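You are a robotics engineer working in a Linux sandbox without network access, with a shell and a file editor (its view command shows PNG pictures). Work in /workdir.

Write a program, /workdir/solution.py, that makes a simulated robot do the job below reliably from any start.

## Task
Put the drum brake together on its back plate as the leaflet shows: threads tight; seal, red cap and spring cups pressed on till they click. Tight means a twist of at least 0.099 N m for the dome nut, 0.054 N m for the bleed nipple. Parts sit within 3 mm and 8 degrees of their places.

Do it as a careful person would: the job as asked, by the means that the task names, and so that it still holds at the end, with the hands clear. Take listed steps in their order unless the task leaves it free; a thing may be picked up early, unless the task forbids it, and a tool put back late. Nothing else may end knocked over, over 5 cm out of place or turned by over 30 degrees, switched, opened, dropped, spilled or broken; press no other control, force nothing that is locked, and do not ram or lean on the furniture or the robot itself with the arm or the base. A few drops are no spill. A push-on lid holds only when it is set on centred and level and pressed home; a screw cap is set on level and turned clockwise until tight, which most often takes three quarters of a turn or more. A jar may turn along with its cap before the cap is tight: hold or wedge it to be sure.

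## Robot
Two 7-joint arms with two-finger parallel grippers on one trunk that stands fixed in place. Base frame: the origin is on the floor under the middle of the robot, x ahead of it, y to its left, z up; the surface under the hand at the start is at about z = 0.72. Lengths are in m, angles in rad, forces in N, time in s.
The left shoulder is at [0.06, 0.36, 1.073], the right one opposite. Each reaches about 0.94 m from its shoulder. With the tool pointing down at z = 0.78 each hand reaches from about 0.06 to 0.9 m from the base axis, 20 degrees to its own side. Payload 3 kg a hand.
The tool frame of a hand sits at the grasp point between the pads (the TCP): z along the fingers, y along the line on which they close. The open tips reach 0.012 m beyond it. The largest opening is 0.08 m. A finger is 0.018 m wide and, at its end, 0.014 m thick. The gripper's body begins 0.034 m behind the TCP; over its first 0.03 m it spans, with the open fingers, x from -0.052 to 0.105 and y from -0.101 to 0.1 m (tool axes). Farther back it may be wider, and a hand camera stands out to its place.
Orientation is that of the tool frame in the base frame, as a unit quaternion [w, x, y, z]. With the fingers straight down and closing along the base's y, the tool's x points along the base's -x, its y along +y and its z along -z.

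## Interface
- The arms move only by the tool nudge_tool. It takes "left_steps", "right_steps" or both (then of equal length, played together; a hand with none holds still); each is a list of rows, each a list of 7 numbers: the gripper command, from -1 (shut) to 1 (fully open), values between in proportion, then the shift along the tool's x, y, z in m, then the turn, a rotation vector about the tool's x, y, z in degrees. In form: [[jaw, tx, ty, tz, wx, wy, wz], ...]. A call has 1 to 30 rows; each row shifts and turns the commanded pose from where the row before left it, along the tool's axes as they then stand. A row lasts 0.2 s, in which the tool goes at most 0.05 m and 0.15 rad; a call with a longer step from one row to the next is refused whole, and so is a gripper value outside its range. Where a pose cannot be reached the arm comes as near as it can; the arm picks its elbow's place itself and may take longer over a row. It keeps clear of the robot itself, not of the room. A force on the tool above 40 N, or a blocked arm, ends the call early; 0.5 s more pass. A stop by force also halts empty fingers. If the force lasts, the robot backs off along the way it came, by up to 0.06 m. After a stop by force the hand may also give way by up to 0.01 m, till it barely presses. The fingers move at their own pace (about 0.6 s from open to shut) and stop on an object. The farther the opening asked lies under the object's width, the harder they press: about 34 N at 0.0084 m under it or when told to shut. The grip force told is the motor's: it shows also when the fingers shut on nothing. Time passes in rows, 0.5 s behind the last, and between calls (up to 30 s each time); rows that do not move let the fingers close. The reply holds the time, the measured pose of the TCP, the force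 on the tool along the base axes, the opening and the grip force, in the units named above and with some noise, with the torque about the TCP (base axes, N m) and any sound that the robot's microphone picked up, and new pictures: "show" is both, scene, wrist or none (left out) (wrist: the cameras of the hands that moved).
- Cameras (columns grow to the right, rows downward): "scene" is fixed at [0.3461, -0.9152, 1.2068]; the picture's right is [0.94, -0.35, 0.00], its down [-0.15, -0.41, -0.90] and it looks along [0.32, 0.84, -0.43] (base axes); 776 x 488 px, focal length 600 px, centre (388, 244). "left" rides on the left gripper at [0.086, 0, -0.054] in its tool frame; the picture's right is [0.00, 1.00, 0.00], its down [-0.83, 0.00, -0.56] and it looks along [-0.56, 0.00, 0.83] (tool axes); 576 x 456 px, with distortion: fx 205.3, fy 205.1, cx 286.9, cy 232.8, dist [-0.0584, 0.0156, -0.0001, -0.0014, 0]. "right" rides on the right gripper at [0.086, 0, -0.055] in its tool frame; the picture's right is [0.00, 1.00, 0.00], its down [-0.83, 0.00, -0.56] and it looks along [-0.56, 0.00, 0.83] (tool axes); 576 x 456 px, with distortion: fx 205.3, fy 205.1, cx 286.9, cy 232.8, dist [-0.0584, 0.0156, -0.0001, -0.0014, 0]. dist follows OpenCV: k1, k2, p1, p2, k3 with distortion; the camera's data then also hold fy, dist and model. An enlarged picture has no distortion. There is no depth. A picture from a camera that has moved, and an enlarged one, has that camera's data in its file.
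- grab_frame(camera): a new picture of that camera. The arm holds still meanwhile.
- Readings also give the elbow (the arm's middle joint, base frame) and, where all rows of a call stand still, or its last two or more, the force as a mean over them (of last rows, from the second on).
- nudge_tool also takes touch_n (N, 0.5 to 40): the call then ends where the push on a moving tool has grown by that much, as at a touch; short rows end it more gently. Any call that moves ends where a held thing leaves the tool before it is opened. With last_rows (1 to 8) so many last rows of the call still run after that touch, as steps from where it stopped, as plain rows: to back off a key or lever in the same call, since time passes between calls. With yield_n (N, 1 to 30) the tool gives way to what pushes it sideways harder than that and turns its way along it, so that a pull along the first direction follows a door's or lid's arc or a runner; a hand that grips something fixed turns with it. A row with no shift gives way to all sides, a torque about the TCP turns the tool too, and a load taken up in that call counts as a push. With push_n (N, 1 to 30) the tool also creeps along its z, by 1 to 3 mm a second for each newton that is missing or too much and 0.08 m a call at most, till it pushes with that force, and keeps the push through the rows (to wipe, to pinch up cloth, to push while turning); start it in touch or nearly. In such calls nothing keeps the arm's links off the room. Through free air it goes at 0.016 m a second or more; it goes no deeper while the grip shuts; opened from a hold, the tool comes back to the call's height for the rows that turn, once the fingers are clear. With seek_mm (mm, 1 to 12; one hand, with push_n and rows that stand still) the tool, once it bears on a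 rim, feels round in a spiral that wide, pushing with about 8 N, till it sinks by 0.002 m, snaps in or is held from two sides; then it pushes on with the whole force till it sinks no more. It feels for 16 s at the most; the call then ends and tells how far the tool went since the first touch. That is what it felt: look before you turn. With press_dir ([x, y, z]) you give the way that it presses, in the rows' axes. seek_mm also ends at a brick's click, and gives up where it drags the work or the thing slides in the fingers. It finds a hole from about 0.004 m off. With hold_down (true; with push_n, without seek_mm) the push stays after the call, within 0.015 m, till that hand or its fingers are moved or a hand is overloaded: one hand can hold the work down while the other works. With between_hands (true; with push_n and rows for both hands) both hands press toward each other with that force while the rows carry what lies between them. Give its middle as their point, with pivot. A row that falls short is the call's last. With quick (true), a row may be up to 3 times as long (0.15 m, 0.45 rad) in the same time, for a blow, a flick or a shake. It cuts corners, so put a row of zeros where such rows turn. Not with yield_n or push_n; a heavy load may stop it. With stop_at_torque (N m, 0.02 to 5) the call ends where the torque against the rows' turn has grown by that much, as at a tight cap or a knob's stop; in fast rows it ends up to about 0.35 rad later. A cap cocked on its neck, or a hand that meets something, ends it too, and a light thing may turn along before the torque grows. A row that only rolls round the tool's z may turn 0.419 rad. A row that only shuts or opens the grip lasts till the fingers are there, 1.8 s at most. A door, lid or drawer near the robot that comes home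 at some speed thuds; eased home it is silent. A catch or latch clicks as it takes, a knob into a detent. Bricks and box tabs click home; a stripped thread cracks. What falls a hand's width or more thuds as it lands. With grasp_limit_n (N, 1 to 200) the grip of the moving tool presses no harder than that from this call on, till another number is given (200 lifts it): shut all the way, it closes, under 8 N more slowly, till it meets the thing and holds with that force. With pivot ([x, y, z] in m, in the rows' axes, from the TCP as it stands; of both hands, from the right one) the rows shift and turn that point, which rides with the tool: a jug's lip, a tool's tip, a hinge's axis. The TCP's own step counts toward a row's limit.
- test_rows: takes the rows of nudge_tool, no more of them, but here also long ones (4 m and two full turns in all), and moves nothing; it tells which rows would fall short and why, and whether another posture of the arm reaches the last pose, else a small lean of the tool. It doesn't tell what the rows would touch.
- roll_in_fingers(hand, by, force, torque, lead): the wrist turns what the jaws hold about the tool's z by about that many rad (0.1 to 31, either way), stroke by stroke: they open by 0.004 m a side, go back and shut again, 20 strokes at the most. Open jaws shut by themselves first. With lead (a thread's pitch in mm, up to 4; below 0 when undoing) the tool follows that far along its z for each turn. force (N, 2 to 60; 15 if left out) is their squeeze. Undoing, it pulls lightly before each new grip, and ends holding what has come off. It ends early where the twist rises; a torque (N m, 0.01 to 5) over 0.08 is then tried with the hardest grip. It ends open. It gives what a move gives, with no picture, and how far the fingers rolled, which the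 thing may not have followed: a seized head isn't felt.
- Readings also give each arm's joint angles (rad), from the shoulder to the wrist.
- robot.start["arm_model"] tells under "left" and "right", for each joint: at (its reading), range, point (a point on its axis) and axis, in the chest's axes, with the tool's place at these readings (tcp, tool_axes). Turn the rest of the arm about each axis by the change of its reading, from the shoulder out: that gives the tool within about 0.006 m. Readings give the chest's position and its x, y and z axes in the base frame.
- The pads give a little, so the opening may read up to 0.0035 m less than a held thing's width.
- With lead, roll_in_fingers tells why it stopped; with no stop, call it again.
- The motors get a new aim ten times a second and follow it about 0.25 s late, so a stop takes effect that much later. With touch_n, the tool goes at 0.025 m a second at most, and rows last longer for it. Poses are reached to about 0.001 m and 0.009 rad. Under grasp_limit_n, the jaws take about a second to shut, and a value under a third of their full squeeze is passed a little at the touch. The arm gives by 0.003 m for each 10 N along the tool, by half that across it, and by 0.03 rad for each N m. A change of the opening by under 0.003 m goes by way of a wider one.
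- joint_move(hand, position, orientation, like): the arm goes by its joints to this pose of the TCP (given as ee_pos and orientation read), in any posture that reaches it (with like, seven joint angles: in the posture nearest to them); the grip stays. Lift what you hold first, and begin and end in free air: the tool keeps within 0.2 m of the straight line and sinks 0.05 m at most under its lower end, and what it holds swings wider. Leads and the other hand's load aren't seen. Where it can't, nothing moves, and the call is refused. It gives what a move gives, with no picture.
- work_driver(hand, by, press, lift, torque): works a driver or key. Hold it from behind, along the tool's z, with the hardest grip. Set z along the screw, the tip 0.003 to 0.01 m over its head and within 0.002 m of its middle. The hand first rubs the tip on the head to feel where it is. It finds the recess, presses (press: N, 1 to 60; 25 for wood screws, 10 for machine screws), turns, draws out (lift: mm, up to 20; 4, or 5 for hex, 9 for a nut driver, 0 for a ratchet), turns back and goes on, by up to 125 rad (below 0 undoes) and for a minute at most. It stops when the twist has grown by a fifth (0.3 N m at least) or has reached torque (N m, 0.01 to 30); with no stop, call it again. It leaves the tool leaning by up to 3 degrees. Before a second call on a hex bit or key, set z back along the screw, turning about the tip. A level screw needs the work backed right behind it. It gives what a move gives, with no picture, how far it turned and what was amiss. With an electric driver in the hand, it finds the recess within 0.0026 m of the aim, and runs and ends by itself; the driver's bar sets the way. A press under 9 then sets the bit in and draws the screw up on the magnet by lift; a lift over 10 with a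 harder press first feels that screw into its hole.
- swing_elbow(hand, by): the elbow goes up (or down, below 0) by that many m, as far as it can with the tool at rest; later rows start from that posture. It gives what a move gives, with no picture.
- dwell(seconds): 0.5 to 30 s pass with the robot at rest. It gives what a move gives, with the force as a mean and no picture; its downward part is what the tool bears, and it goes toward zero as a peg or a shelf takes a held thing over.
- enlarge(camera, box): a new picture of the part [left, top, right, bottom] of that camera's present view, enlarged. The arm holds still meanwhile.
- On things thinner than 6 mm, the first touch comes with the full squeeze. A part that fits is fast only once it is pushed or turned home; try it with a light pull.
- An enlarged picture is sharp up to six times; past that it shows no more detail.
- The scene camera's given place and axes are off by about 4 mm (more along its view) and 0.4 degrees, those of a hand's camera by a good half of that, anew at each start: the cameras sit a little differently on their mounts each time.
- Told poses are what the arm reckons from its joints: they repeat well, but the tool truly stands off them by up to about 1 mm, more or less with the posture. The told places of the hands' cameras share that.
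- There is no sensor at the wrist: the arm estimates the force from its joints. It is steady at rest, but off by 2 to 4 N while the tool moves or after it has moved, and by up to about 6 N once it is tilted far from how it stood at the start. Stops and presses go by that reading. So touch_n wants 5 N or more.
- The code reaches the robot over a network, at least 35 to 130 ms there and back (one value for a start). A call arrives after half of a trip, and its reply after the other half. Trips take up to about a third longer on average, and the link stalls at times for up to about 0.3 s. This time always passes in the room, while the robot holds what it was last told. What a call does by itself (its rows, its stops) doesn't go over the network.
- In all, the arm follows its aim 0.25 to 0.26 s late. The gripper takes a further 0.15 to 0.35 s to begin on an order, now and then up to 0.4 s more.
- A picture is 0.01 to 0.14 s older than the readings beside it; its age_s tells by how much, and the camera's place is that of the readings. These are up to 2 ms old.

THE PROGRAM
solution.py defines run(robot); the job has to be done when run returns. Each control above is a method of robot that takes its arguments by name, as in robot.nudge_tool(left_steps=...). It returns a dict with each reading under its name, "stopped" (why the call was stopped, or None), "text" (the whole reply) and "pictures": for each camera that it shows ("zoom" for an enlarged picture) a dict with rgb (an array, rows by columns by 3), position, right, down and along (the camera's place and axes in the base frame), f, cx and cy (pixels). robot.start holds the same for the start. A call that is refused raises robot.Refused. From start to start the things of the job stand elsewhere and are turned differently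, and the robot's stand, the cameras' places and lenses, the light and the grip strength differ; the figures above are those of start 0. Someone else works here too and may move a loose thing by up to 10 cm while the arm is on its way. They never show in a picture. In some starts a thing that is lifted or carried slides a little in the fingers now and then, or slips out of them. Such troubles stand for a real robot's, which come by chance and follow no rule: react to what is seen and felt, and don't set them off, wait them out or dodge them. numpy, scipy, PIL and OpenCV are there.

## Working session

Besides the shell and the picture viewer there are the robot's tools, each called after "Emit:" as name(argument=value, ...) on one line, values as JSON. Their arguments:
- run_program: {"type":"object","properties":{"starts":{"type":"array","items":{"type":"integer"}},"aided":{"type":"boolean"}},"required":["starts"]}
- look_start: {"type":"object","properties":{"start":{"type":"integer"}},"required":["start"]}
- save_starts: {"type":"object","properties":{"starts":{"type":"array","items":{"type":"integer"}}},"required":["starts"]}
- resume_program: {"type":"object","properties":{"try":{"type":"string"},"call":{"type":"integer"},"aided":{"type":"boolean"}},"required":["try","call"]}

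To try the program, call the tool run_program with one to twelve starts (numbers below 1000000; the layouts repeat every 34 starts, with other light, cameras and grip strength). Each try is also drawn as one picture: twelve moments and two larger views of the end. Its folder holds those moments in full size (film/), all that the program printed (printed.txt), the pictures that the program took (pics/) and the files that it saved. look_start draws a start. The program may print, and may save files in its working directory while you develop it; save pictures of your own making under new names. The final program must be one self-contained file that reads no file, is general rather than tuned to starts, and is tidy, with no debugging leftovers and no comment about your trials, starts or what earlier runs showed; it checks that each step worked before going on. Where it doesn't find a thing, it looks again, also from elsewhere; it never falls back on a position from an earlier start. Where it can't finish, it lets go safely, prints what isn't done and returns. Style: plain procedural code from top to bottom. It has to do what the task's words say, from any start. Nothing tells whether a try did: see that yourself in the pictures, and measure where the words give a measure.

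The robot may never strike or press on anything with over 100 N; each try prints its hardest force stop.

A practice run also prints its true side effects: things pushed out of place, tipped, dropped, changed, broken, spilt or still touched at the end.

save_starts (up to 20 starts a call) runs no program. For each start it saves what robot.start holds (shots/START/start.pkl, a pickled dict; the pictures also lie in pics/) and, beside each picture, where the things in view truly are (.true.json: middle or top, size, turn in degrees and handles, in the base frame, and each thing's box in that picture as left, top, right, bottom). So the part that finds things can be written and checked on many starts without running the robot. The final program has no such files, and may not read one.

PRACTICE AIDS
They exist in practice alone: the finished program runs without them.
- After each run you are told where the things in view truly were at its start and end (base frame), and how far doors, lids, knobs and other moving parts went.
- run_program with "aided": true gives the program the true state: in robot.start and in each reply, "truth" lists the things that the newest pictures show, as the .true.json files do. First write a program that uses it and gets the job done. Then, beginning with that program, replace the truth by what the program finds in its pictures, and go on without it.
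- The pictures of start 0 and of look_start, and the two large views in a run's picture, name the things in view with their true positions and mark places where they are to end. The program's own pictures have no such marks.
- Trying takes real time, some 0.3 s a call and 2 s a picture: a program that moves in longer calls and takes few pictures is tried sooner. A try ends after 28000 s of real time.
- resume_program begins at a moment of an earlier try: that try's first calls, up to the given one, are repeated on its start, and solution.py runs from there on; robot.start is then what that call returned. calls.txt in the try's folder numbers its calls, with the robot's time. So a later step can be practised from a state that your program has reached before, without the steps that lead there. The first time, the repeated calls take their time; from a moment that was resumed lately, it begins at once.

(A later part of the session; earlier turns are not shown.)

```bash
cd /workdir/dev; cat src/c_see.py src/d_arm.py
```

```text
# ---------------------------------------------------------------- fitting shapes to pictures

SIGHT = np.cumsum(np.minimum(0.3 * 1.15 ** np.arange(56), 2.0))


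def project(view, points):
    """Pixels and depths of points in the base frame."""
    local = (points - view["pose"][:3, 3]) @ view["pose"][:3, :3]
    depth = np.maximum(local[..., 2], 1.0)
    return local[..., :2] / depth[..., None] * view["f"] + view["centre"], depth


def in_picture(view, pixels, border=3):
    rows, columns = view["image"].shape[:2]
    return np.all((pixels > border) & (pixels < (columns - border - 1, rows - border - 1)), -1)


def hidden(body, pose, points, eye):
    """Which points the body hides from the eye."""
    points, eye = carry(inverse(pose), points), carry(inverse(pose), eye)
    rays = unit(eye - points)
    ahead = -np.sum(points * rays, 1)
    half_chord = np.sqrt(np.maximum(body["radius"] ** 2 - np.sum(points ** 2, 1) + ahead ** 2, 0))
    near = np.flatnonzero((half_chord > 0) & (ahead + half_chord > 0))
    reach = np.maximum(ahead - half_chord, 0)[near, None] + SIGHT[SIGHT < 2 * body["radius"]]
    probes = points[near, None] + rays[near, None] * reach[..., None]
    covered = np.zeros(len(points), bool)
    covered[near] = inside(body, probes.reshape(-1, 3)).reshape(reach.shape).any(1)
    return covered


def edges_in_view(body, pose, view, screens=(), most=500):
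    """Indices of the body's edge points that the picture shows, and which of them lie on a contour."""
    eye = view["pose"][:3, 3]
    rays = carry(inverse(pose), eye) - body["points"]
    one, other = np.sum(rays * body["one"], 1) > 0, np.sum(rays * body["other"], 1) > 0
    seen = np.flatnonzero((one != other) | (body["sharp"] & one))
    seen = seen[in_picture(view, project(view, carry(pose, body["points"][seen]))[0])]
    seen = seen[np.linspace(0, len(seen) - 1, min(len(seen), most)).astype(int)]
    for screen, place in [(body, pose), *screens]:
        seen = seen[~hidden(screen, place, carry(pose, body["lifted"][seen]), eye)]
    return seen, (one != other)[seen]


def edge_pixels(body, pose, view, seen):
    """Where edge points fall in the picture, the normals there, and how a step of the pose moves them."""
    points = carry(pose, body["points"][seen])
    pixels, depth = project(view, points)
    along = unit(project(view, points + 0.1 * body["along"][seen] @ pose[:3, :3].T)[0] - pixels)
    normals = np.c_[-along[:, 1], along[:, 0]]
    slant = np.sum(normals * (pixels - view["centre"]), 1)
    by_shift = np.c_[normals * view["f"], -slant] / depth[:, None] @ view["pose"][:3, :3].T
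    return pixels, normals, np.c_[by_shift, np.radians(np.cross(points - pose[:3, 3], by_shift))]


def edge_peaks(view, pixels, normals, span):
    """Offsets and strengths of the picture's edges along each normal."""
    offsets = np.arange(-span - 2, span + 3, dtype=float)
    lines = pixels[:, None] + normals[:, None] * offsets[:, None]
    colour = 0
    for aside in -2, 0, 2:
        where = (lines + aside * normals[:, None, ::-1] * (1, -1)).astype(np.float32)
        colour = colour + cv2.remap(view["image"], where, None, cv2.INTER_LINEAR, borderMode=cv2.BORDER_REPLICATE)
    slope = np.linalg.norm(colour[:, 2:] - colour[:, :-2], axis=2) / 6
    before, here, after = slope[:, :-2], slope[:, 1:-1], slope[:, 2:]
    fine = np.clip(0.5 * (after - before) / np.maximum(2 * here - before - after, 1e-6), -0.5, 0.5)
    strength = here ** 2 / (here ** 2 + FAINT ** 2) * ((here >= before) & (here > after))
    return offsets[2:-2] + fine, strength


FAINT = 0.3


def fit(body, pose, views, give, search=2.0, screens=(), belief=None):
    """Moves the pose till the body's edges lie on those of the pictures.

    `give` is how far the pose may stray from `belief` (a shift and a turn in base axes, or their
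    covariance), `search` how far from its edges to look. Returns the pose and the share of edges met.
    """
    belief = pose if belief is None else belief
    stiffness = np.linalg.inv(np.diag(np.square(give)) if np.ndim(give) == 1 else give)
    met = 0.0
    for widths in ([search, search * 0.7, search * 0.5, search * 0.35], [search * 0.3, search * 0.2, 0.15], [0.1] * 3):
        rows = []
        for view in views:
            seen, contour = edges_in_view(body, pose, view, [*screens, *view["screens"]])
            if len(seen) > 5:
                pixels, normals, effect = edge_pixels(body, pose, view, seen)
                scale = view["f"] / project(view, pose[:3, 3])[1]
                offsets, strength = edge_peaks(view, pixels, normals, int(min(2.5 * widths[0] * scale + 3, 50)))
                rows.append((effect, offsets, strength, np.where(contour, 1.0, 0.5), scale))
        if not rows:
            return pose, 0.0
        step, pull = np.zeros(6), step_between(pose, belief)
        for width in np.repeat(widths, 2):
            matrix, vector, shares = stiffness.copy(), stiffness @ pull, []
            for effect, offsets, strength, worth, scale in rows:
                blur = max(width * scale, 0.8)
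                votes = strength * np.exp(-0.5 * ((offsets - (effect @ step)[:, None]) / blur) ** 2)
                total = votes.sum(1) + 1e-9
                weight = worth * total / (total + 0.15) / (0.7 * blur) ** 2 * min(1, 60 / len(worth))
                matrix += effect.T @ (effect * weight[:, None])
                vector += effect.T @ (weight * np.sum(votes * offsets, 1) / total)
                shares.append((votes.max(1) @ worth, worth.sum()))
            step = np.linalg.solve(matrix, vector)
            met = np.divide(*np.sum(shares, 0))
        pose = nudged(pose, step)
    return pose, met


def developed(rgb):
    """The picture as smooth floats, with the shadows opened up."""
    return cv2.GaussianBlur(np.sqrt(rgb.astype(np.float32) + 6), (0, 0), 0.7)


def edge_field(image, blur, faint=FAINT):
    """Edges as vectors of twice their angle, so that both signs of contrast count alike."""
    across, down = (cv2.Sobel(image, cv2.CV_32F, *order, scale=1 / 8) for order in ((1, 0), (0, 1)))
    xx, yy, xy = (np.einsum("ijk,ijk->ij", a, b) for a, b in ((across, across), (down, down), (across, down)))
    return cv2.GaussianBlur(np.dstack([xx - yy, 2 * xy]) / (xx + yy + faint ** 2)[..., None], (0, 0), blur)


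def doubled(normals):
    return np.stack([normals[..., 0] ** 2 - normals[..., 1] ** 2, 2 * normals[..., 0] * normals[..., 1]], -1)


def agreement(body, poses, views, blur, screens=()):
    """How well the edges agree with the pictures, for each of many poses that look alike."""
    middle = poses[len(poses) // 2]
    scores = np.zeros(len(poses))
    for view in views:
        seen, _ = edges_in_view(body, middle, view, [*screens, *view["screens"]], 120)
        width = max(round(blur * view["f"] / project(view, middle[:3, 3])[1]), 1)
        if ("field", width) not in view:
            view["field", width] = edge_field(view["image"], width)
        field = view["field", width]
        points = body["points"][seen] @ poses[:, :3, :3].transpose(0, 2, 1) + poses[:, None, :3, 3]
        pixels = project(view, points)[0]
        along = unit(project(view, points + body["along"][seen] @ poses[:, :3, :3].transpose(0, 2, 1))[0] - pixels)
        column, row = np.clip(np.round(pixels), 0, np.array(field.shape[1::-1]) - 1).astype(int).transpose(2, 0, 1)
        scores -= np.sum(np.sum(field[row, column] * doubled(along), 2) * in_picture(view, pixels), 1) / (len(seen) + 10)
    return scores


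def likeliest(body, poses, views, blur, count, screens=()):
    poses = np.array(poses)
    return list(poses[np.argsort(-agreement(body, poses, views, blur, screens))[:count]])
# ---------------------------------------------------------------- arms and cameras

HANDS = ("left", "right")
SIDE = {"left": 1, "right": -1}
STRETCH = 719.0
CAMERA = shift(85.6, 0, -54.8) @ turn(y=-34.21) @ turn(z=90)


class Setback(Exception):
    """A step did not go as meant."""


def lose(thing, how="is not where it should be"):
    """Gives up the step, so that the thing is looked for anew."""
    thing.missing = True
    raise Setback(f"the {thing.kind.name} {how}")


def order(job, control, **arguments):
    """Calls the robot, keeps its readings, and notes clicks and a part that slips out."""
    try:
        reply = getattr(job.robot, control)(**arguments)
    except job.robot.Refused as refusal:
        raise Setback(f"the robot refused a move: {refusal}")
    job.now.update(reply)
    sounds = [line for line in reply["text"].splitlines() if line.startswith("heard")]
    job.clicked |= any("snap" in sound or "click" in sound for sound in sounds)
    held = job.held
    if held and ("held thing left" in (reply["stopped"] or "") or opening(job, held.hand) < held.width - 3.5):
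        job.held, held.thing.pose = None, tool(job, held.hand) @ held.place
        lose(held.thing, "has slipped out")
    return reply


def tool(job, hand):
    pose = shift(*np.multiply(job.now[hand + "_ee_pos"], 1000))
    pose[:3, :3] = Rotation.from_quat(np.roll(job.now[hand + "_orientation"], -1)).as_matrix()
    return pose


def opening(job, hand):
    return 1000 * job.now[hand + "_grip_width"]


def from_shoulder(hand, pose):
    return pose[..., :3, 3] - (60, 360 * SIDE[hand], 1073)


def slack(hand, pose):
    """How much farther the arm could stretch at these poses of the tool."""
    axis = pose[..., :3, 2]
    flange = from_shoulder(hand, pose) - 207 * axis
    axial = np.sum(flange * axis, -1)
    return STRETCH - np.hypot(np.linalg.norm(flange - axial[..., None] * axis, axis=-1) - 88, axial)


def attitude(hand, pose):
    """Splits the tool's orientation into a heading and a lean in its own axes; also gives the wrist's twist."""
    up = pose[..., 2, :3]
    lean = unit(np.cross(UP, up)) * np.degrees(np.arccos(np.clip(-up[..., 2:], -1, 1)))
    heading = np.degrees(np.arctan2(-pose[..., 1, 0] - pose[..., 0, 1], pose[..., 1, 1] - pose[..., 0, 0]))
    middle = bearing(from_shoulder(hand, pose)) - 45 * SIDE[hand]
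    twist = (heading - middle + 180) % 360 - 180
    return middle + twist, lean, twist


def posed(position, heading, lean=(0, 0, 0)):
    return shift(*position) @ turn(z=heading) @ DOWN @ turn(*lean)


def follow(job, hand, path, **options):
    """Plays the tool through the poses, a row each, till they end or a call is stopped."""
    steps = [inverse(a) @ b for a, b in zip([tool(job, hand), *path], path)]
    rows = [np.r_[step[:3, 3] / 1000, turn_of(step)] for step in steps]
    for first in range(0, len(rows), 30):
        reply = play(job, hand, rows[first:first + 30], **options)
        if reply["stopped"] or length(tool(job, hand)[:3, 3] - path[min(first + 30, len(path)) - 1][:3, 3]) > 15:
            break
    return reply


def line(start, goal, pace):
    step = step_between(start, goal)
    count = int(max(length(step[:3]) / pace, length(step[3:]) / 7)) + 1
    return [nudged(start, step * k / count) for k in range(1, count + 1)]


def glide(job, hand, goal, pace=12, **options):
    return follow(job, hand, line(tool(job, hand), goal, pace), **options)


def arrived(job, hand, goal, within=3):
    step = step_between(tool(job, hand), goal)
    return length(step[:3]) < within and length(step[3:]) < within


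def hand_corners(width):
    tips = np.multiply(TIP_CORNERS + (0, width / 2, 0), [[(x, y, 1)] for x in (-1, 1) for y in (-1, 1)])
    return np.r_[tips.reshape(-1, 3), BOX_CORNERS]


def raised(job, hand, pose, height):
    """The pose, lifted if need be till the hand and what it holds are at that height."""
    points = hand_corners(opening(job, hand))
    if job.held and job.held.hand == hand:
        points = np.r_[points, carry(job.held.place, job.held.thing.body["points"])]
    return shift(z=max(0, height - carry(pose, points)[:, 2].min())) @ pose


def safe_height(job):
    return 25 + max([TABLE + 60] + [points[:, 2].max() for points in clouds(job)])


def overhead_path(job, hand, goal):
    """Poses that lead up over everything on the table, across, and down to the goal."""
    here, height = tool(job, hand), safe_height(job)
    start, end = raised(job, hand, here, height), raised(job, hand, goal, height)
    (heading, lean, _), (new_heading, new_lean, _) = attitude(hand, start), attitude(hand, end)
    swing = abs(new_heading - heading) + length(new_lean - lean)
    count = int(1.25 * max(length(end[:3, 3] - start[:3, 3]) / 40, swing / 8)) + 2
    speeds = np.minimum(np.minimum(np.arange(count), np.arange(count)[::-1]) + 1, 1 + count / 6)
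    across = [posed(start[:3, 3] + (end - start)[:3, 3] * share, heading + (new_heading - heading) * share,
                    lean + (new_lean - lean) * share) for share in np.cumsum(speeds) / speeds.sum()]
    across = [raised(job, hand, pose, height) for pose in across]
    across = [pose for a, b in zip([start, *across], across) for pose in line(a, b, 45)]
    return line(here, start, 20) + across + line(end, goal, 20)


def travel(job, hand, goal):
    """Takes the tool to the goal, once the other arm is out of the way."""
    if job.busy not in (None, hand):
        travel(job, job.busy, parking(job.busy))
    job.busy = hand
    for attempt in range(4):
        if attempt == 2:
            renew_posture(job, hand)
        if follow(job, hand, overhead_path(job, hand, goal))["stopped"]:
            raise Setback(f"the {hand} arm was stopped on its way: {job.now['stopped']}")
        if abs(job.now[hand + "_joint angles"][2]) > 1:
            order(job, "swing_elbow", hand=hand, by=0.3)
        if arrived(job, hand, goal):
            return
    raise Setback(f"the {hand} arm does not get there")


def renew_posture(job, hand):
    """Unwinds an arm that has come to the end of a joint, high over the table."""
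    goal = posed((560, 360 * SIDE[hand], 1040), 0)
    follow(job, hand, overhead_path(job, hand, goal))
    order(job, "joint_move", hand=hand, position=(goal[:3, 3] / 1000).tolist(), orientation=[0.0, 0.0, 1.0, 0.0],
          like=[0.0, 0.0, 0.0, 2.1, 0.0, 1.0, 0.0])


def parking(hand):
    return posed((380, 500 * SIDE[hand], 1000), 0)


def home_in(job, hand, goal):
    """Sinks to the goal in short steps and corrects with each; that way the joints settle best."""
    for _ in range(12):
        here = tool(job, hand)
        error = step_between(here, goal)
        if error[2] > -0.7:
            return
        step = error * (0.7 if length(error[:2]) < 1 else 1)
        step[2] = max(error[2], -2.5)
        if follow(job, hand, line(here, nudged(here, step), 1.4))["stopped"]:
            raise Setback(f"the {hand} hand was stopped: {job.now['stopped']}")


def descend(job, hand, depth, pace, touch):
    return glide(job, hand, shift(z=-depth) @ tool(job, hand), pace, touch_n=touch)


def ascend(job, hand, height, pace=6):
    return glide(job, hand, shift(z=height) @ tool(job, hand), pace)


def play(job, hand, rows, **options):
    """Plays rows of shifts in m and turns in degrees, with the jaws as they are."""
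    return order(job, "nudge_tool", **{hand + "_steps": [[job.jaw[hand], *map(float, row)] for row in rows]}, **options)


def press(job, hand, force, **options):
    """Pushes straight down with this force, then eases off."""
    down = -tool(job, hand)[2, :3]
    play(job, hand, np.zeros((8, 6)), push_n=force, press_dir=down.tolist(), **options)
    play(job, hand, [np.r_[down * -0.0002 * force, 0, 0, 0]])


def set_jaws(job, hand, width, squeeze=200):
    job.jaw[hand] = float(np.clip(width / 40 - 1, -1, 1))
    if play(job, hand, np.zeros((1, 6)), grasp_limit_n=squeeze)["stopped"]:
        play(job, hand, np.zeros((1, 6)))


def look(job, hand, point, size):
    """An enlarged picture, about `size` high, round a point in the base frame, without the hand's body at its foot."""
    lens = job.robot.start["pictures"][hand]
    rows, columns = lens["rgb"].shape[:2]
    local = carry(inverse(tool(job, hand) @ job.camera[hand]), point)
    depth = max(local[2], 20)
    corners = (local[:2] + np.array([[-1.0], [1.0]]) * size / 2 * np.array([columns / rows, 1])) / depth
    corners /= 1 + 0.035 * np.sum(np.square(corners.mean(0)))
    low, high = corners * lens["f"] + (lens["cx"], lens["cy"])
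    half = np.clip((high - low) / 2, (columns / 12, rows / 12), (columns / 2, rows / 2))
    middle = np.clip((low + high) / 2, half, (columns, rows) - half)
    box = [int(v) for v in (*(middle - half), *(middle + half))]
    picture = order(job, "enlarge", camera=hand, box=box)["pictures"]["zoom"]
    here = tool(job, hand)
    fingers = [(FINGER, here @ turn(z=side) @ shift(y=opening(job, hand) / 2)) for side in (0, 180)]
    rgb = picture["rgb"][:max(int(picture["cy"] + 0.76 * picture["f"]), 20)]
    return dict(rgb=rgb, image=developed(rgb), pose=here @ job.camera[hand], f=picture["f"],
                centre=np.array([picture["cx"], picture["cy"]]) - 0.5, screens=fingers, hand=hand)


def calibrate(job, hand):
    """Finds how the camera really sits on its mount, from where it sees the open fingers."""
    here = tool(job, hand)
    views = [look(job, hand, carry(here, (0, y, 0)), 42) for y in (47, -47)]
    for view in views:
        view.update(pose=job.camera[hand], screens=[])
    give = [5, 5, 5, 0.2, 0.2, 0.2]
    tries = [shift(0.53 * up - 0.85 * far, y, 0.85 * up + 0.53 * far)
             for far in range(-12, 13, 2) for y in np.arange(-5, 5.1, 0.7) for up in np.arange(-5, 5.1, 0.7)]
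    fits = [fit(OPEN_FINGERS, pose, views, give, 1.0, belief=np.eye(4))
            for pose in likeliest(OPEN_FINGERS, tries, views, 0.5, 5)]
    pose, met = max(fits, key=lambda found: found[1])
    if met > 0.4:
        job.camera[hand] = inverse(pose) @ job.camera[hand]
    return met > 0.4
```

```bash
cd /workdir/dev; cat src/e_plan.py src/f_watch.py
```

```text
# ---------------------------------------------------------------- choosing grips

SHUT_HAND = hand_corners(0)
TIGHTEST = 0.7


def loose(job, kind):
    return [thing for thing in job.things if thing.kind is kind and thing.seat is None]


def others(job, but=None):
    """The things that are known to lie on the table or the plate."""
    held = job.held and job.held.thing
    return [thing for thing in job.things if not (thing is but or thing is held or thing.missing)]


def clouds(job, but=None):
    return [carry(thing.pose, thing.body["cloud"]) for thing in others(job, but)]


def obstacles(job, point, but):
    """Points on everything that a hand at this point could touch."""
    points = np.concatenate([np.empty((0, 3)), *clouds(job, but)])
    away = np.linalg.norm(points[:, :2] - point[:2], axis=1)
    return points[(away < 220) & (points[:, 2] > max(TABLE + 2, point[2] - 60))]


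def gap(values, low, high):
    return np.maximum(np.maximum(low - values, values - high), 0)


def clearance(pose, points, shut, wide):
    """How near the hand comes to the points and the table while its jaws move between two openings."""
    corners = carry(pose, hand_corners(wide))[:, 2]
    local = carry(inverse(pose), points[points[:, 2] > corners.min() - 6])
    local[:, 1] = abs(local[:, 1])
    tips = local[(abs(local[:, 0]) < 16) & (local[:, 2] > -36)]
    x, y, z = tips.T
    pads = np.hypot(gap(np.hypot(gap(x, -4.4, 4.4), gap(z, -1.1, 7.6)), 0, 4.4), gap(y, shut / 2, wide / 2 + 14.3))
    nearest = min(pads.min(initial=6), corners.min() - TABLE)
    shanks = np.array([((-9.5, 9.5), (shut / 2 + inner, wide / 2 + outer), span)
                       for inner, outer, span in ((7.6, 20.5, (-14, -5.5)), (12.5, 27, (-30, -14)))])
    for near, boxes in (tips, shanks), (local[local[:, 2] < -24], HAND_BOXES):
        if nearest < 0.3:
            break
        gaps = gap(near[:, None], boxes[:, :, 0], boxes[:, :, 1])
        nearest = min(nearest, np.sqrt(np.sum(gaps ** 2, 2).min(initial=36)))
    return nearest


def room(pose, points, shut, wide):
    """The clearance at the pose and, for a leaning hand, on its way straight down to there."""
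    nearest = clearance(pose, points, shut, wide)
    if pose[2, 2] > -0.995 and nearest > 0.3:
        passed = points[np.linalg.norm(points[:, :2] - pose[:2, 3], axis=1) < wide / 2 + 25]
        swept = np.concatenate([passed - depth * UP for depth in range(5, 26, 5)])
        nearest = min(nearest, clearance(pose, swept, wide, wide))
    return nearest


def strain(hand, poses, spare):
    """How awkward poses are for the arm; infinite where they are out of reach or on the table."""
    reserve = slack(hand, poses) - spare
    _, lean, twist = attitude(hand, poses)
    lowest = poses[..., 2, 3] + (poses[..., 2, :3] @ SHUT_HAND.T).min(-1)
    possible = (poses[..., 2, 2] < -0.46) & (abs(poses[..., 2, 1]) < 0.54) & (abs(twist) < 165)
    cost = abs(lean) @ (1 / 4, 1 / 10, 0) + (twist / 110) ** 4 + abs(twist) / 200 + np.maximum(0, 50 - reserve) / 25
    return np.where(possible & (reserve > 0) & (lowest > TABLE + 1), cost, np.inf)


def shunned(job, hand, pose):
    """A cost for poses like those that went wrong before."""
    steps = [(step_between(pose, failure.pose), 6 if failure.hand == hand else 3) for failure in job.failures]
    return sum(cost for step, cost in steps if length(step[:3]) < 20 and length(step[3:]) < 20)


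def cramped(space):
    return max(0, 4 - space) * 0.6 + 4 * max(0, 1.2 - space) if space > TIGHTEST else np.inf


def landing(job, hold, goals, spare):
    """The best of these poses for the held thing, with its cost."""
    poses = np.array(goals) @ inverse(hold.place)
    strains = strain(hold.hand, poses, spare)
    points = obstacles(job, goals[0][:3, 3], hold.thing)
    least, best = np.inf, None
    for index in np.argsort(strains):
        if strains[index] >= least:
            break
        cost = strains[index] + cramped(room(poses[index], points, hold.width, hold.width + 6))
        cost += shunned(job, hold.hand, poses[index])
        if cost < least:
            least, best = cost, goals[index]
    return least, best


def reachable_grasps(kind, start, goals, spare, hands):
    """Grasps that an arm reaches at the start and at a goal, each with the least that it can cost, cheapest first."""
    places = np.array([grasp.pose for grasp in kind.grasps])
    options = []
    for hand in hands:
        picks = strain(hand, start @ np.array(kind.twins)[:, None] @ places, 8) + [grasp.cost for grasp in kind.grasps]
        usable = np.flatnonzero(picks.min(0) < np.inf)
        for index, put in zip(usable, strain(hand, np.array(goals)[:, None] @ places[usable], spare).min(0)):
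            options += [(pick + put, pick, hand, kind.grasps[index], twin)
                        for pick, twin in zip(picks[:, index], kind.twins) if pick + put < np.inf]
    return sorted(options, key=lambda option: option[0])


def easiest_opening(hold, points, own):
    """How wide to open the jaws on the way to a hold, between these points and those of the thing, after its cost."""
    options = [(np.inf, 0)]
    for play, cost in (4.5, 3), (7, 1), (12, 0):
        wide = min(hold.width + play, 80)
        cost += cramped(room(hold.pose, points, hold.width, wide))
        if cost == np.inf or clearance(hold.pose, own, hold.width + 4, wide) < 0.3:
            break
        if room(hold.pose, own, wide, wide) > 0.3:
            options.append((cost, wide))
    return min(options)


def best_hold(job, thing, start, goals, spare=25, hands=HANDS, suits=lambda pose: True):
    """The hold that takes the thing from the start to one of the goals most easily, and its cost."""
    points, own = obstacles(job, start[:3, 3], thing), carry(start, thing.body["cloud"])
    least, best, landings = np.inf, None, {}
    for bound, pick, hand, grasp, twin in reachable_grasps(thing.kind, start, goals, spare, hands):
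        if bound >= least:
            break
        hold = SimpleNamespace(hand=hand, thing=thing, twin=twin, width=grasp.width, shut=grasp.shut,
                               pose=start @ twin @ grasp.pose, place=inverse(grasp.pose))
        known = landings.get((hand, id(grasp)), bound - pick)
        if pick + known >= least or not suits(hold.pose):
            continue
        squeeze, hold.wide = easiest_opening(hold, points, own)
        if pick + known + squeeze < least:
            if (hand, id(grasp)) not in landings:
                landings[hand, id(grasp)] = landing(job, hold, goals, spare)[0]
            cost = pick + squeeze + shunned(job, hand, hold.pose) + landings[hand, id(grasp)]
            if cost < least:
                least, best = cost, hold
    return least, best

# ---------------------------------------------------------------- checking where things are

SURE = 0.4


def top_of(thing):
    return carry(thing.pose, thing.body["cloud"])[:, 2].max()


def lowered(body, pose, floor=TABLE):
    return shift(z=floor - carry(pose, body["points"])[:, 2].min()) @ pose


def nearest_rest(kind, pose):
    """The index of the way of resting that is nearest to the pose, and which way is then up in the part."""
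    ups = [(index, rest[2, :3] @ twin[:3, :3]) for index, rest in enumerate(kind.rests) for twin in kind.twins]
    return max(ups, key=lambda up: pose[2, :3] @ up[1])


def at_rest(kind, pose):
    up = pose[:3, :3] @ nearest_rest(kind, pose)[1]
    return nudged(pose, np.r_[0, 0, 0, unit(np.cross(up, UP)) * angle_between(up, UP)])


def settled(kind, pose):
    """The pose, set right on the table or on a board if it is as good as resting there."""
    if np.radians(length(step_between(pose, at_rest(kind, pose))[3:])) * kind.body["radius"] < 1:
        pose = at_rest(kind, pose)
    floors = [lowered(kind.body, pose, floor) for floor in (TABLE, TABLE + BOARD_TOP)]
    return next((resting for resting in floors if abs(resting[2, 3] - pose[2, 3]) < 2), pose)


def screens_for(job, thing, pose):
    """The other things that may hide a part of the thing in this pose."""
    return [(other.body, other.pose) for other in job.things
            if other is not thing and not other.missing and other.kind.grasps
            and length(other.pose[:3, 3] - pose[:3, 3]) < other.body["radius"] + thing.body["radius"] + 30]


def refit(job, thing, views, give, families):
    """Fits the thing from its believed pose and from the likeliest of each family of other poses."""
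    screens = screens_for(job, thing, thing.pose)
    starts = [thing.pose] + [pose for family in families for pose in likeliest(thing.body, family, views, 0.7, 2, screens)]
    fits = [fit(thing.body, pose, views, give, 1.5, screens) for pose in starts]
    return max(fits, key=lambda found: found[1])


def grid(reach, pitch):
    steps = np.arange(-reach, reach + 0.01, pitch)
    return [(a, b) for a in steps for b in steps]


def trial_spins(thing):
    """Turns about its own axis that make the thing look different."""
    count = len(thing.kind.twins)
    return [0] if count > 6 else [-20, 0, 20] if count == 6 else [-3, 0, 3]


def sight(job, hand, thing, within=6):
    """Looks at a resting thing from close by and corrects its pose; tells whether it is there."""
    view = look(job, hand, thing.pose[:3, 3], 2 * (thing.body["radius"] + within) + 10)
    thing.pose = settled(thing.kind, thing.pose)
    tilt = 0.3 if abs(thing.pose[2, :3]).max() > 0.9999 else 3
    families = [[shift(x, y) @ thing.pose @ turn(z=spin) for x, y in grid(within, 1)] for spin in trial_spins(thing)]
    pose, met = refit(job, thing, [view], [3, 3, 0.6, tilt, tilt, 6], families)
    if met > SURE:
        thing.pose = pose
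    return met > SURE


def sight_held(job, view):
    """Corrects the pose of the held thing in the fingers; tells whether it is there.

    A thing slides along the fingers, and the camera judges depth poorly, so a shift across them needs good evidence.
    """
    held = job.held
    thing, here = held.thing, tool(job, held.hand)
    thing.pose = here @ held.gripped
    axes = np.kron(np.eye(2), here[:3, :3])
    fits = []
    for across, give in ([0], 0.1), (np.arange(-4, 4.1, 0.8), 1.5):
        families = [[here @ shift(x, 0, z) @ held.gripped @ turn(z=spin) for x in across for z in np.arange(-3, 9, 0.6)]
                    for spin in (trial_spins(thing) if len(thing.kind.twins) == 6 else [0])]
        spread = axes @ np.diag(np.square([give, 0.5, 0.7, 2, 4, 4])) @ axes.T
        fits.append(refit(job, thing, [view], spread, families))
    (along, met_along), (free, met_free) = fits
    trusted = met_free > met_along + 0.1 or length(step_between(along, free)[:3]) < 1.2
    pose, met = (free, met_free) if trusted else (along, met_along)
    if met > SURE:
        thing.pose, held.place = pose, inverse(here) @ pose
    return met > SURE


def move_plate(job, pose):
    job.plate.pose = pose
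    for thing in job.things:
        if thing.seat is not None:
            thing.pose = pose @ thing.seat


def look_plate(job, hand):
    return look(job, hand, carry(job.plate.pose, (0, 0, 30)), 210)


def sight_plate(job, views, within=4):
    """Corrects the pose of the plate and of all that is on it; tells whether it is there."""
    if job.held:
        job.held.thing.pose = tool(job, job.held.hand) @ job.held.place
    family = [shift(x, y) @ job.plate.pose for x, y in grid(within, 1)]
    pose, met = refit(job, job.plate, views, [3, 3, 1, 0.3, 0.3, 3], [family])
    if met > SURE:
        move_plate(job, pose)
    return met > SURE


def sight_seated(job, thing, views):
    pose, met = refit(job, thing, views, [1, 1, 0.3, 0.5, 0.5, 1.5], [])
    if met > SURE:
        thing.pose, thing.seat = pose, inverse(job.plate.pose) @ pose
    return met > SURE


def mates(job, kind):
    return [thing for thing in job.things if thing.seat is not None and thing.body is kind.onto]


def seat_pose(job, kind, seat):
    """Where the seat is, given the play of the parts that it lies in."""
    pose = job.plate.pose @ seat
    sockets = np.array([carry(mate.pose, kind.socket) for mate in mates(job, kind)])
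    if len(sockets) == 2:
        pose = pose @ turn(z=(bearing(sockets[0] - sockets[1]) - bearing(pose[:3, 0]) + 90) % 180 - 90)
    if len(sockets):
        pose[:2, 3] = sockets.mean(0)[:2]
    return pose


def on_seat(job, thing, seat, height):
    """Whether the thing is in line with its seat, and less than this height above it."""
    goal = seat_pose(job, thing.kind, seat)
    step = min((step_between(goal @ twin, thing.pose) for twin in thing.kind.twins), key=lambda step: length(step[3:]))
    askew = length(step[3:5] if len(thing.kind.twins) > 2 else step[3:])
    return length(step[:2]) < 2.6 and -3 < step[2] < height and askew < 7


def check_seat(job, thing, seat, height):
    """Draws the hand back and makes sure that the thing is on its seat."""
    hand, on_plate = job.busy, inverse(job.plate.pose) @ thing.pose
    ascend(job, hand, 25)
    views = [look(job, hand, thing.pose[:3, 3], 2 * thing.body["radius"] + 20), look_plate(job, hand)]
    if not sight_plate(job, views):
        thing.missing = True
        lose(job.plate)
    families = [[shift(x, y) @ pose @ turn(z=spin) for x, y in grid(3, 1)]
                for pose in (thing.pose, job.plate.pose @ on_plate) for spin in trial_spins(thing)]
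    thing.pose, met = refit(job, thing, views[:1], [1.5, 1.5, 0.6, 2, 2, 6], families)
    if met < SURE or not on_seat(job, thing, seat, height):
        raise Setback(f"the {thing.kind.name} is not on its seat")
```

```bash
cd /workdir/dev; cat src/g_find.py
```

```text
# ---------------------------------------------------------------- finding things

LEVEL = TABLE + 15
NADIR = turn(x=180)
OVERVIEWS = [(640, 330), (640, -300), (640, 0)]
TILES = [(x, y) for row, y in enumerate((0, -210, -420, 220, 440)) for x in (430, 620, 810)[::(-1) ** row]]
CERTAIN, LIKELY, HOPELESS = 0.5, 0.43, 0.25
MAP_SIZE = 690
DIRECTIONS = circle(1, sides=8).astype(np.float32)
STENCIL_RADIUS, STENCIL_REACH = 18, 26


def likeness(rgb, tint):
    """How well each pixel has this tint."""
    colour = cv2.GaussianBlur(rgb.astype(np.float32), (0, 0), 0.8) + 4
    tints = -np.diff(colour, axis=2) / colour.sum(2, keepdims=True)
    return np.exp(-0.5 * np.sum(np.square(tints - np.float32(tint)), 2) / (0.04 + 0.2 * length(tint)) ** 2)


def balanced(job, view):
    return cv2.convertScaleAbs(view["rgb"] / job.white[view["hand"]])


def mapped(job, view, middle, reach):
    """The part of a view round a point, as a map with x to the right and y upward."""
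    steps = np.linspace(-reach, reach, MAP_SIZE)
    rows = [np.c_[middle[0] + steps, np.broadcast_to((y, LEVEL), (MAP_SIZE, 2))] for y in middle[1] - steps]
    pixels = np.array([project(view, row)[0] for row in rows], np.float32)
    rgb = cv2.remap(balanced(job, view), pixels, None, cv2.INTER_LINEAR, borderMode=cv2.BORDER_REPLICATE)
    return SimpleNamespace(middle=np.array(middle), reach=reach, view=view, rgb=rgb, shown=in_picture(view, pixels))


def taken(job, kind, chart):
    """Where the map shows the tray or the outlines of things that are known already."""
    mask = np.zeros(chart.shown.shape, np.uint8)
    eye = chart.view["pose"][:3, 3]
    for thing in others(job):
        rays = carry(thing.pose, thing.body["points" if kind.seats else "cloud"]) - eye
        spots = eye[:2] + rays[:, :2] * (LEVEL - eye[2]) / rays[:, 2:]
        pixels = np.round(((spots - chart.middle) * (1, -1) / chart.reach + 1) * MAP_SIZE / 2).astype(int)
        mask[tuple(pixels[np.all((pixels >= 0) & (pixels < len(mask)), 1), ::-1].T)] = 1
    tray = cv2.blur(np.float32(likeness(chart.rgb, TRAY_BLUE) > 0.65), (91, 91)) > 0.25
    return cv2.morphologyEx(cv2.dilate(mask, np.ones((4, 4))), cv2.MORPH_CLOSE, np.ones((13, 13))) | tray


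def padded(layer, size):
    layer = cv2.resize(layer.astype(np.float32), (size, size), interpolation=cv2.INTER_AREA)
    return np.pad(cv2.GaussianBlur(layer, (0, 0), 0.6), STENCIL_REACH)


def map_layers(job, kind, chart):
    """A map at the scale of the kind's stencils: its edges in each direction, and how much it looks like the kind."""
    size = int(round(2 * chart.reach * STENCIL_RADIUS / kind.body["radius"]))
    fine = min(3 * size, len(chart.rgb))
    field = edge_field(developed(cv2.resize(chart.rgb, (fine, fine), interpolation=cv2.INTER_AREA)), 0.5, 0.4)
    strength = np.linalg.norm(field, axis=2, keepdims=True) + 1e-6
    edges = (strength * np.maximum(field @ DIRECTIONS.T / strength, 0) ** 2).astype(np.float32)
    edges = cv2.dilate(edges, np.ones((int(2 * fine / size) | 1,) * 2))
    edges -= 0.5 * edges.mean(2, keepdims=True)
    shade = np.log(chart.rgb.mean(2) + 8)
    look_alike = likeness(chart.rgb, kind.tint)
    if kind.dark:
        look_alike *= np.clip(0.3 + 0.7 * (np.median(shade) - shade), 0, 1.2)
    shown = padded(chart.shown, size)
    layers = (padded(layer, size) for layer in (*edges.transpose(2, 0, 1), look_alike, taken(job, kind, chart)))
    return np.array([layer * shown + np.average(layer, weights=shown) * (1 - shown) for layer in layers])


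def resting_poses(kind):
    """All the ways in which a thing may lie, as far as they look different, each with the index of its rest."""
    poses, twins = [], np.array(kind.twins)
    for (index, rest), yaw in product(enumerate(kind.rests), range(0, 360, 10 if kind.body["radius"] > 30 else 15)):
        pose = turn(z=yaw) @ rest
        if not any(np.einsum("ij,kij->k", pose, known @ twins).max() > 3.98 for _, known in poses):
            poses.append((index, pose))
    return poses


def few(rows, count):
    return np.int8(rows[np.linspace(0, len(rows) - 1, min(count, len(rows))).astype(int)])


def stencil(body, pose, eye):
    """Where the body's edges, its area and its surroundings lie in the layers of a map, seen from this offset."""
    canvas = np.zeros((2 * STENCIL_REACH + 1,) * 2, np.uint8)
    view = dict(pose=shift(*eye) @ NADIR, f=eye[2] * STENCIL_RADIUS / body["radius"], centre=0, image=canvas)
    view["centre"] = STENCIL_REACH - project(view, np.zeros(3))[0]
    seen, contour = edges_in_view(body, pose, view, most=300)
    pixels, normals, _ = edge_pixels(body, pose, view, seen)
    edges = np.c_[np.argmax(doubled(normals) @ DIRECTIONS.T, 1), np.round(pixels[:, ::-1])].astype(int)
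    edges = edges[np.sort(np.unique(edges // (2, 3, 3), axis=0, return_index=True)[1])]
    cloud = project(view, carry(pose, body["cloud"]))[0]
    canvas[tuple(np.round(cloud[in_picture(view, cloud, 0), ::-1].T).astype(int))] = 1
    away = cv2.distanceTransform(1 - cv2.morphologyEx(canvas, cv2.MORPH_CLOSE, np.ones((4, 4))), cv2.DIST_L2, 3)
    area, around = (np.insert(np.argwhere(mask), 0, len(DIRECTIONS), 1) for mask in (away == 0, abs(away - 3) < 1))
    return few(edges, 60), few(area, 23), few(around, 23), few(area + (1, 0, 0), 13)


def candidates(job, kind, chart):
    """The best match in each cell of a map for each resting pose, as (score, pose, view)."""
    scale = STENCIL_RADIUS / kind.body["radius"]
    layers, poses, found = map_layers(job, kind, chart), resting_poses(kind), []
    pitch = 0.6 * chart.reach / (2 if kind.body["radius"] < 30 else 1)
    windows = np.lib.stride_tricks.sliding_window_view(layers, (int(pitch * scale) + 1,) * 2, (1, 2))
    for cell in grid(0.6 * chart.reach - pitch / 2, pitch):
        eye = tuple(np.round((chart.view["pose"][:3, 3] - (*chart.middle + cell, LEVEL)) / 35) * 35)
        if eye not in kind.stencils:
            kind.stencils[eye] = [stencil(kind.body, pose, eye) for _, pose in poses]
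        column, row = np.round((chart.reach + np.multiply(cell, (1, -1)) - pitch / 2) * scale).astype(int)
        for (index, pose), parts in zip(poses, kind.stencils[eye]):
            edges, area, around, known = (windows[tuple((part + (0, row, column)).T)].mean(0) for part in parts)
            colour = 0.2 * np.minimum(area, 1) + 0.25 * np.minimum(area - around, 0.7)
            _, score, _, peak = cv2.minMaxLoc(edges + colour - 0.7 * np.maximum(known - 0.4, 0))
            spot = chart.middle + ((np.add(peak, (column, row)) + 0.5) / scale - chart.reach) * (1, -1)
            found.append(SimpleNamespace(score=score - 0.04 * (index > 0), pose=shift(*spot, LEVEL) @ pose,
                                         ray=np.r_[spot, LEVEL] - chart.view["pose"][:3, 3], view=chart.view))
    return found


def grounded(kind, lead):
    """The lead's pose, moved along its line of sight till the thing lies on the table."""
    drop = lowered(kind.body, lead.pose)[2, 3] - lead.pose[2, 3]
    return shift(*lead.ray / lead.ray[2] * drop) @ lead.pose


def shortlist(job, kind, charts):
    """Groups of leads, one for each place where the thing may be, the likeliest first."""
    radius, groups = kind.body["radius"], []
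    leads = sorted((lead for chart in charts for lead in candidates(job, kind, chart)), key=lambda lead: -lead.score)
    spots = np.array([lead.pose[:2, 3] for lead in leads])
    unused = np.ones(len(leads), bool)
    rays, eyes = unit(np.array([lead.ray for lead in leads])), np.array([lead.view["pose"][:3, 3] for lead in leads])
    for known in others(job) if kind.seats else []:
        aside = np.linalg.norm(np.cross(known.pose[:3, 3] - eyes, rays), axis=1)
        unused &= (aside > 0.3 * (radius + known.body["radius"])) | (known.body["radius"] > 1.5 * radius + 10)
    while unused.any() and len(groups) < (40 if radius < 30 else 12):
        near = np.flatnonzero(unused & (np.linalg.norm(spots - spots[unused.argmax()], axis=1) < 4 + 0.4 * radius))
        unused[near] = False
        group = [leads[index] for index in near[:24]]
        met = max(fit(kind.body, grounded(kind, lead), [lead.view], [3, 3, 5, 5, 5, 8], 1 + radius / 15)[1]
                  for lead in group[:4])
        groups.append((group[0].score + met, group))
    return [group for _, group in sorted(groups, key=lambda scored: -scored[0])]


def view_of(job, hand, point, height, back, heading, size):
    """Looks down on a point from that high and that far back, tipped toward the robot as far as the reach needs."""
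    outward = turn(z=bearing(from_shoulder(hand, shift(*point))))
    upright = turn(z=heading) @ posed((-back, 0, height), 0)
    poses = [shift(*point) @ outward @ turn(y=-tip) @ inverse(outward) @ upright for tip in range(0, 50, 5)]
    pose = next((pose for pose in poses if slack(hand, pose) > 12), poses[-1])
    travel(job, hand, raised(job, hand, pose, safe_height(job)))
    return look(job, hand, np.array(point, float), size)


def scan(job, spots, swing, wide):
    """Maps of the table round these spots; wide ones are for the plate and the boards."""
    height, back, size, reach = (430, 165, 540, 380) if wide else (245, 74, 280, 230)
    charts = []
    for spot in spots:
        hand = "left" if spot[1] > 0 else "right"
        view = view_of(job, hand, (*spot, TABLE), height, back, -swing * SIDE[hand], size)
        colour = np.median(view["rgb"], (0, 1))
        job.white.setdefault(hand, colour / colour.mean())
        charts.append(mapped(job, view, spot, reach))
    return charts


def scattered(poses, count, reach, tilt, rise=(0, 0, 0)):
    """Poses strewn round the given ones, and up to `rise` away from them."""
    dice = np.random.default_rng(count)
    tries = np.array(poses)[np.arange(count) % len(poses)]
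    tries[:, :3, :3] = Rotation.from_rotvec(np.radians(dice.normal(0, tilt, (count, 3)))).as_matrix() @ tries[:, :3, :3]
    tries[:, :3, 3] += dice.normal(0, reach, (count, 3)) + dice.random((count, 1)) ** 2 * rise
    tries[count // 2] = poses[0]
    return tries


def close_fits(job, thing, starts, rise, views):
    """Searches round the starting poses from coarse to fine; returns the best few poses."""
    body, flat = thing.body, not thing.kind.seats
    blur = 0.7 + body["radius"] / 25
    reach, tilt = np.array([2, 2, 0 if flat else 1]) * blur, np.array([0, 0, 5] if flat else [7, 7, 5])
    swarms = []
    for start in starts:
        tries = scattered([start], 700, reach, tilt, rise)
        scores = agreement(body, tries, views, blur)
        swarms.append((scores.max(), tries[np.argsort(-scores)[:12]]))
    poses = []
    for _, swarm in sorted(swarms, key=lambda scored: -scored[0])[:8]:
        for share in 0.6, 0.35, 0.2:
            swarm = likeliest(body, scattered(swarm, 400, reach * share, tilt * share), views, blur * share, 10)
        give = [3, 3, 1, 0.3, 0.3, 5] if flat else [3, 3, 3, 8, 8, 8]
        poses.append(fit(body, swarm[0], views, give, 0.5 + blur / 2, screens_for(job, thing, swarm[0]))[0])
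    return poses


def turnabouts(kind, pose):
    """Other ways in which a part might lie at about the same place."""
    if len(kind.twins) <= 2:
        return [pose @ turn(x=roll) for roll in range(0, 360, 20)]
    ends = [pose @ shift(z=z) @ turn(x=roll) for z in (-7, 0, 7) for roll in (0, 180)]
    return ends + [shift(*pose[:3, 3]) @ turn(z=yaw) @ turn(x=tilt) @ turn(z=spin)
                   for tilt, pitch in ((0, 360), (45, 45), (90, 30), (135, 90), (180, 360))
                   for yaw in range(0, 360, pitch) for spin in ((0, 30) if len(kind.twins) == 6 else (0,))]


def turned_fits(thing, pose, views):
    """The best few poses that come of turning the thing about."""
    blur = 0.8 + thing.body["radius"] / 100
    starts = [likeliest(thing.body, scattered([start], 500, 2.8, 1), views, blur, 1)[0]
              for start in turnabouts(thing.kind, pose)]
    fits = [fit(thing.body, start, views, [3, 3, 3, 8, 8, 8], 2 * blur - 0.3) for start in starts]
    return [pose for pose, _ in sorted(fits, key=lambda found: -found[1])[:6]]


def has_room(job, thing, pose):
    """Whether the thing could lie like that, above the table and outside everything else."""
    core = carry(pose, 0.8 * thing.body["cloud"])
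    for other in others(job, thing):
        if other.kind is thing.kind and length(other.pose[:3, 3] - pose[:3, 3]) < 10:
            return False
        if inside(other.body, carry(inverse(other.pose), core)).mean() > 0.3:
            return False
    return core[:, 2].min() > TABLE - 2


def tint_share(job, thing, pose, view):
    pixels = project(view, carry(pose, 0.85 * thing.body["cloud"]))[0]
    column, row = np.round(pixels[in_picture(view, pixels)]).astype(int).T
    return likeness(balanced(job, view), thing.kind.tint)[row, column].sum() / (len(row) + 1)


def sureness(job, thing, pose, views):
    """How well the pictures bear out the pose, by edges and by colour."""
    met = fit(thing.body, pose, views, [0.01] * 6, 0.3)[1]
    tint = np.mean([tint_share(job, thing, pose, view) for view in views])
    return has_room(job, thing, pose) * (met + 0.2 * (min(tint, 0.7) - 0.6) - max(0.35 - tint, 0))


def best_fit(job, thing, starts, rise, views):
    rated = [(sureness(job, thing, pose, views), pose) for pose in close_fits(job, thing, starts, rise, views)]
    sure, pose = max(rated, key=lambda found: found[0])
    if 0.15 < sure < 0.64 and any(abs(rest[2, 2]) < 0.9 for rest in thing.kind.rests):
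        rated += [(sureness(job, thing, other, views), other) for other in turned_fits(thing, pose, views)]
    return max(rated, key=lambda found: found[0])


def examine(job, thing, starts, rise, swing):
    """Looks at a place closely from two sides; returns how surely the thing is there, and its pose."""
    radius, point = thing.body["radius"], starts[0][:3, 3] + rise / 3
    hand = min(HANDS, key=lambda hand: max(length(from_shoulder(hand, shift(*point))[:2]), 700) - 20 * (hand == job.busy))
    outward = bearing(from_shoulder(hand, shift(*point))) - swing * SIDE[hand]
    set_jaws(job, hand, 80)
    views = [view_of(job, hand, point, 65 + radius, 0, outward + side, 2 * radius + 55) for side in (-40, 40)]
    return best_fit(job, thing, starts, rise, views)


def fallen(job, thing):
    """Poses straight under where the thing last was, from the highest thing that could stop its fall to the table."""
    lowest = carry(thing.pose, thing.body["points"])[:, 2].min()
    points = np.concatenate([np.empty((0, 3)), *clouds(job, thing)])
    under = (np.linalg.norm(points[:, :2] - thing.pose[:2, 3], axis=1) < thing.body["radius"]) & (points[:, 2] < lowest + 1)
    return [lowered(thing.body, thing.pose, floor) for floor in np.arange(points[under, 2].max(initial=TABLE), TABLE - 3, -6)]


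def sightings(job, thing, charts):
    """Examines ever more places: where the thing last was or what the maps show, then in new maps from other sides."""
    wide, radius = not thing.kind.seats, thing.body["radius"]
    everywhere = OVERVIEWS if wide else TILES
    passes, empty = [([], 0, 5), (everywhere, 50, 9), (everywhere, -30, 12)], []
    if not charts:
        spot = thing.pose[:2, 3].copy()
        yield examine(job, thing, fallen(job, thing), np.zeros(3), 0)
        passes[:1] = ([spot], 0, 3), ([spot], 60, 2), (everywhere, 0, 7)
    for spots, swing, count in passes:
        charts += scan(job, spots, swing, wide)
        for group in shortlist(job, thing.kind, charts):
            starts = [grounded(thing.kind, lead) for lead in group]
            if count and all(length(starts[0][:2, 3] - place) > 4 + 0.4 * radius for place in empty):
                sure, pose = examine(job, thing, starts, group[0].ray / group[0].ray[2] * (0 if wide else 45), swing)
                yield sure, pose
                count -= 1
                if sure < HOPELESS:
                    empty.append(starts[0][:2, 3])
        if spots is everywhere:
            empty = []


def find(job, thing, charts):
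    surest, pose = LIKELY, None
    for sure, place in sightings(job, thing, charts):
        if sure > surest:
            surest, pose = sure, place
        if surest > CERTAIN:
            break
    if pose is None:
        raise Setback(f"the {thing.kind.name} is nowhere to be seen")
    thing.pose, thing.missing = settled(thing.kind, pose), False
    if thing is job.plate:
        move_plate(job, thing.pose)


def survey(job):
    """Finds everything that has not been found yet."""
    overviews, tiles = scan(job, OVERVIEWS, 0, True), scan(job, TILES, 0, False)
    for thing in job.things:
        if thing.missing:
            find(job, thing, tiles if thing.kind.seats else overviews)
```

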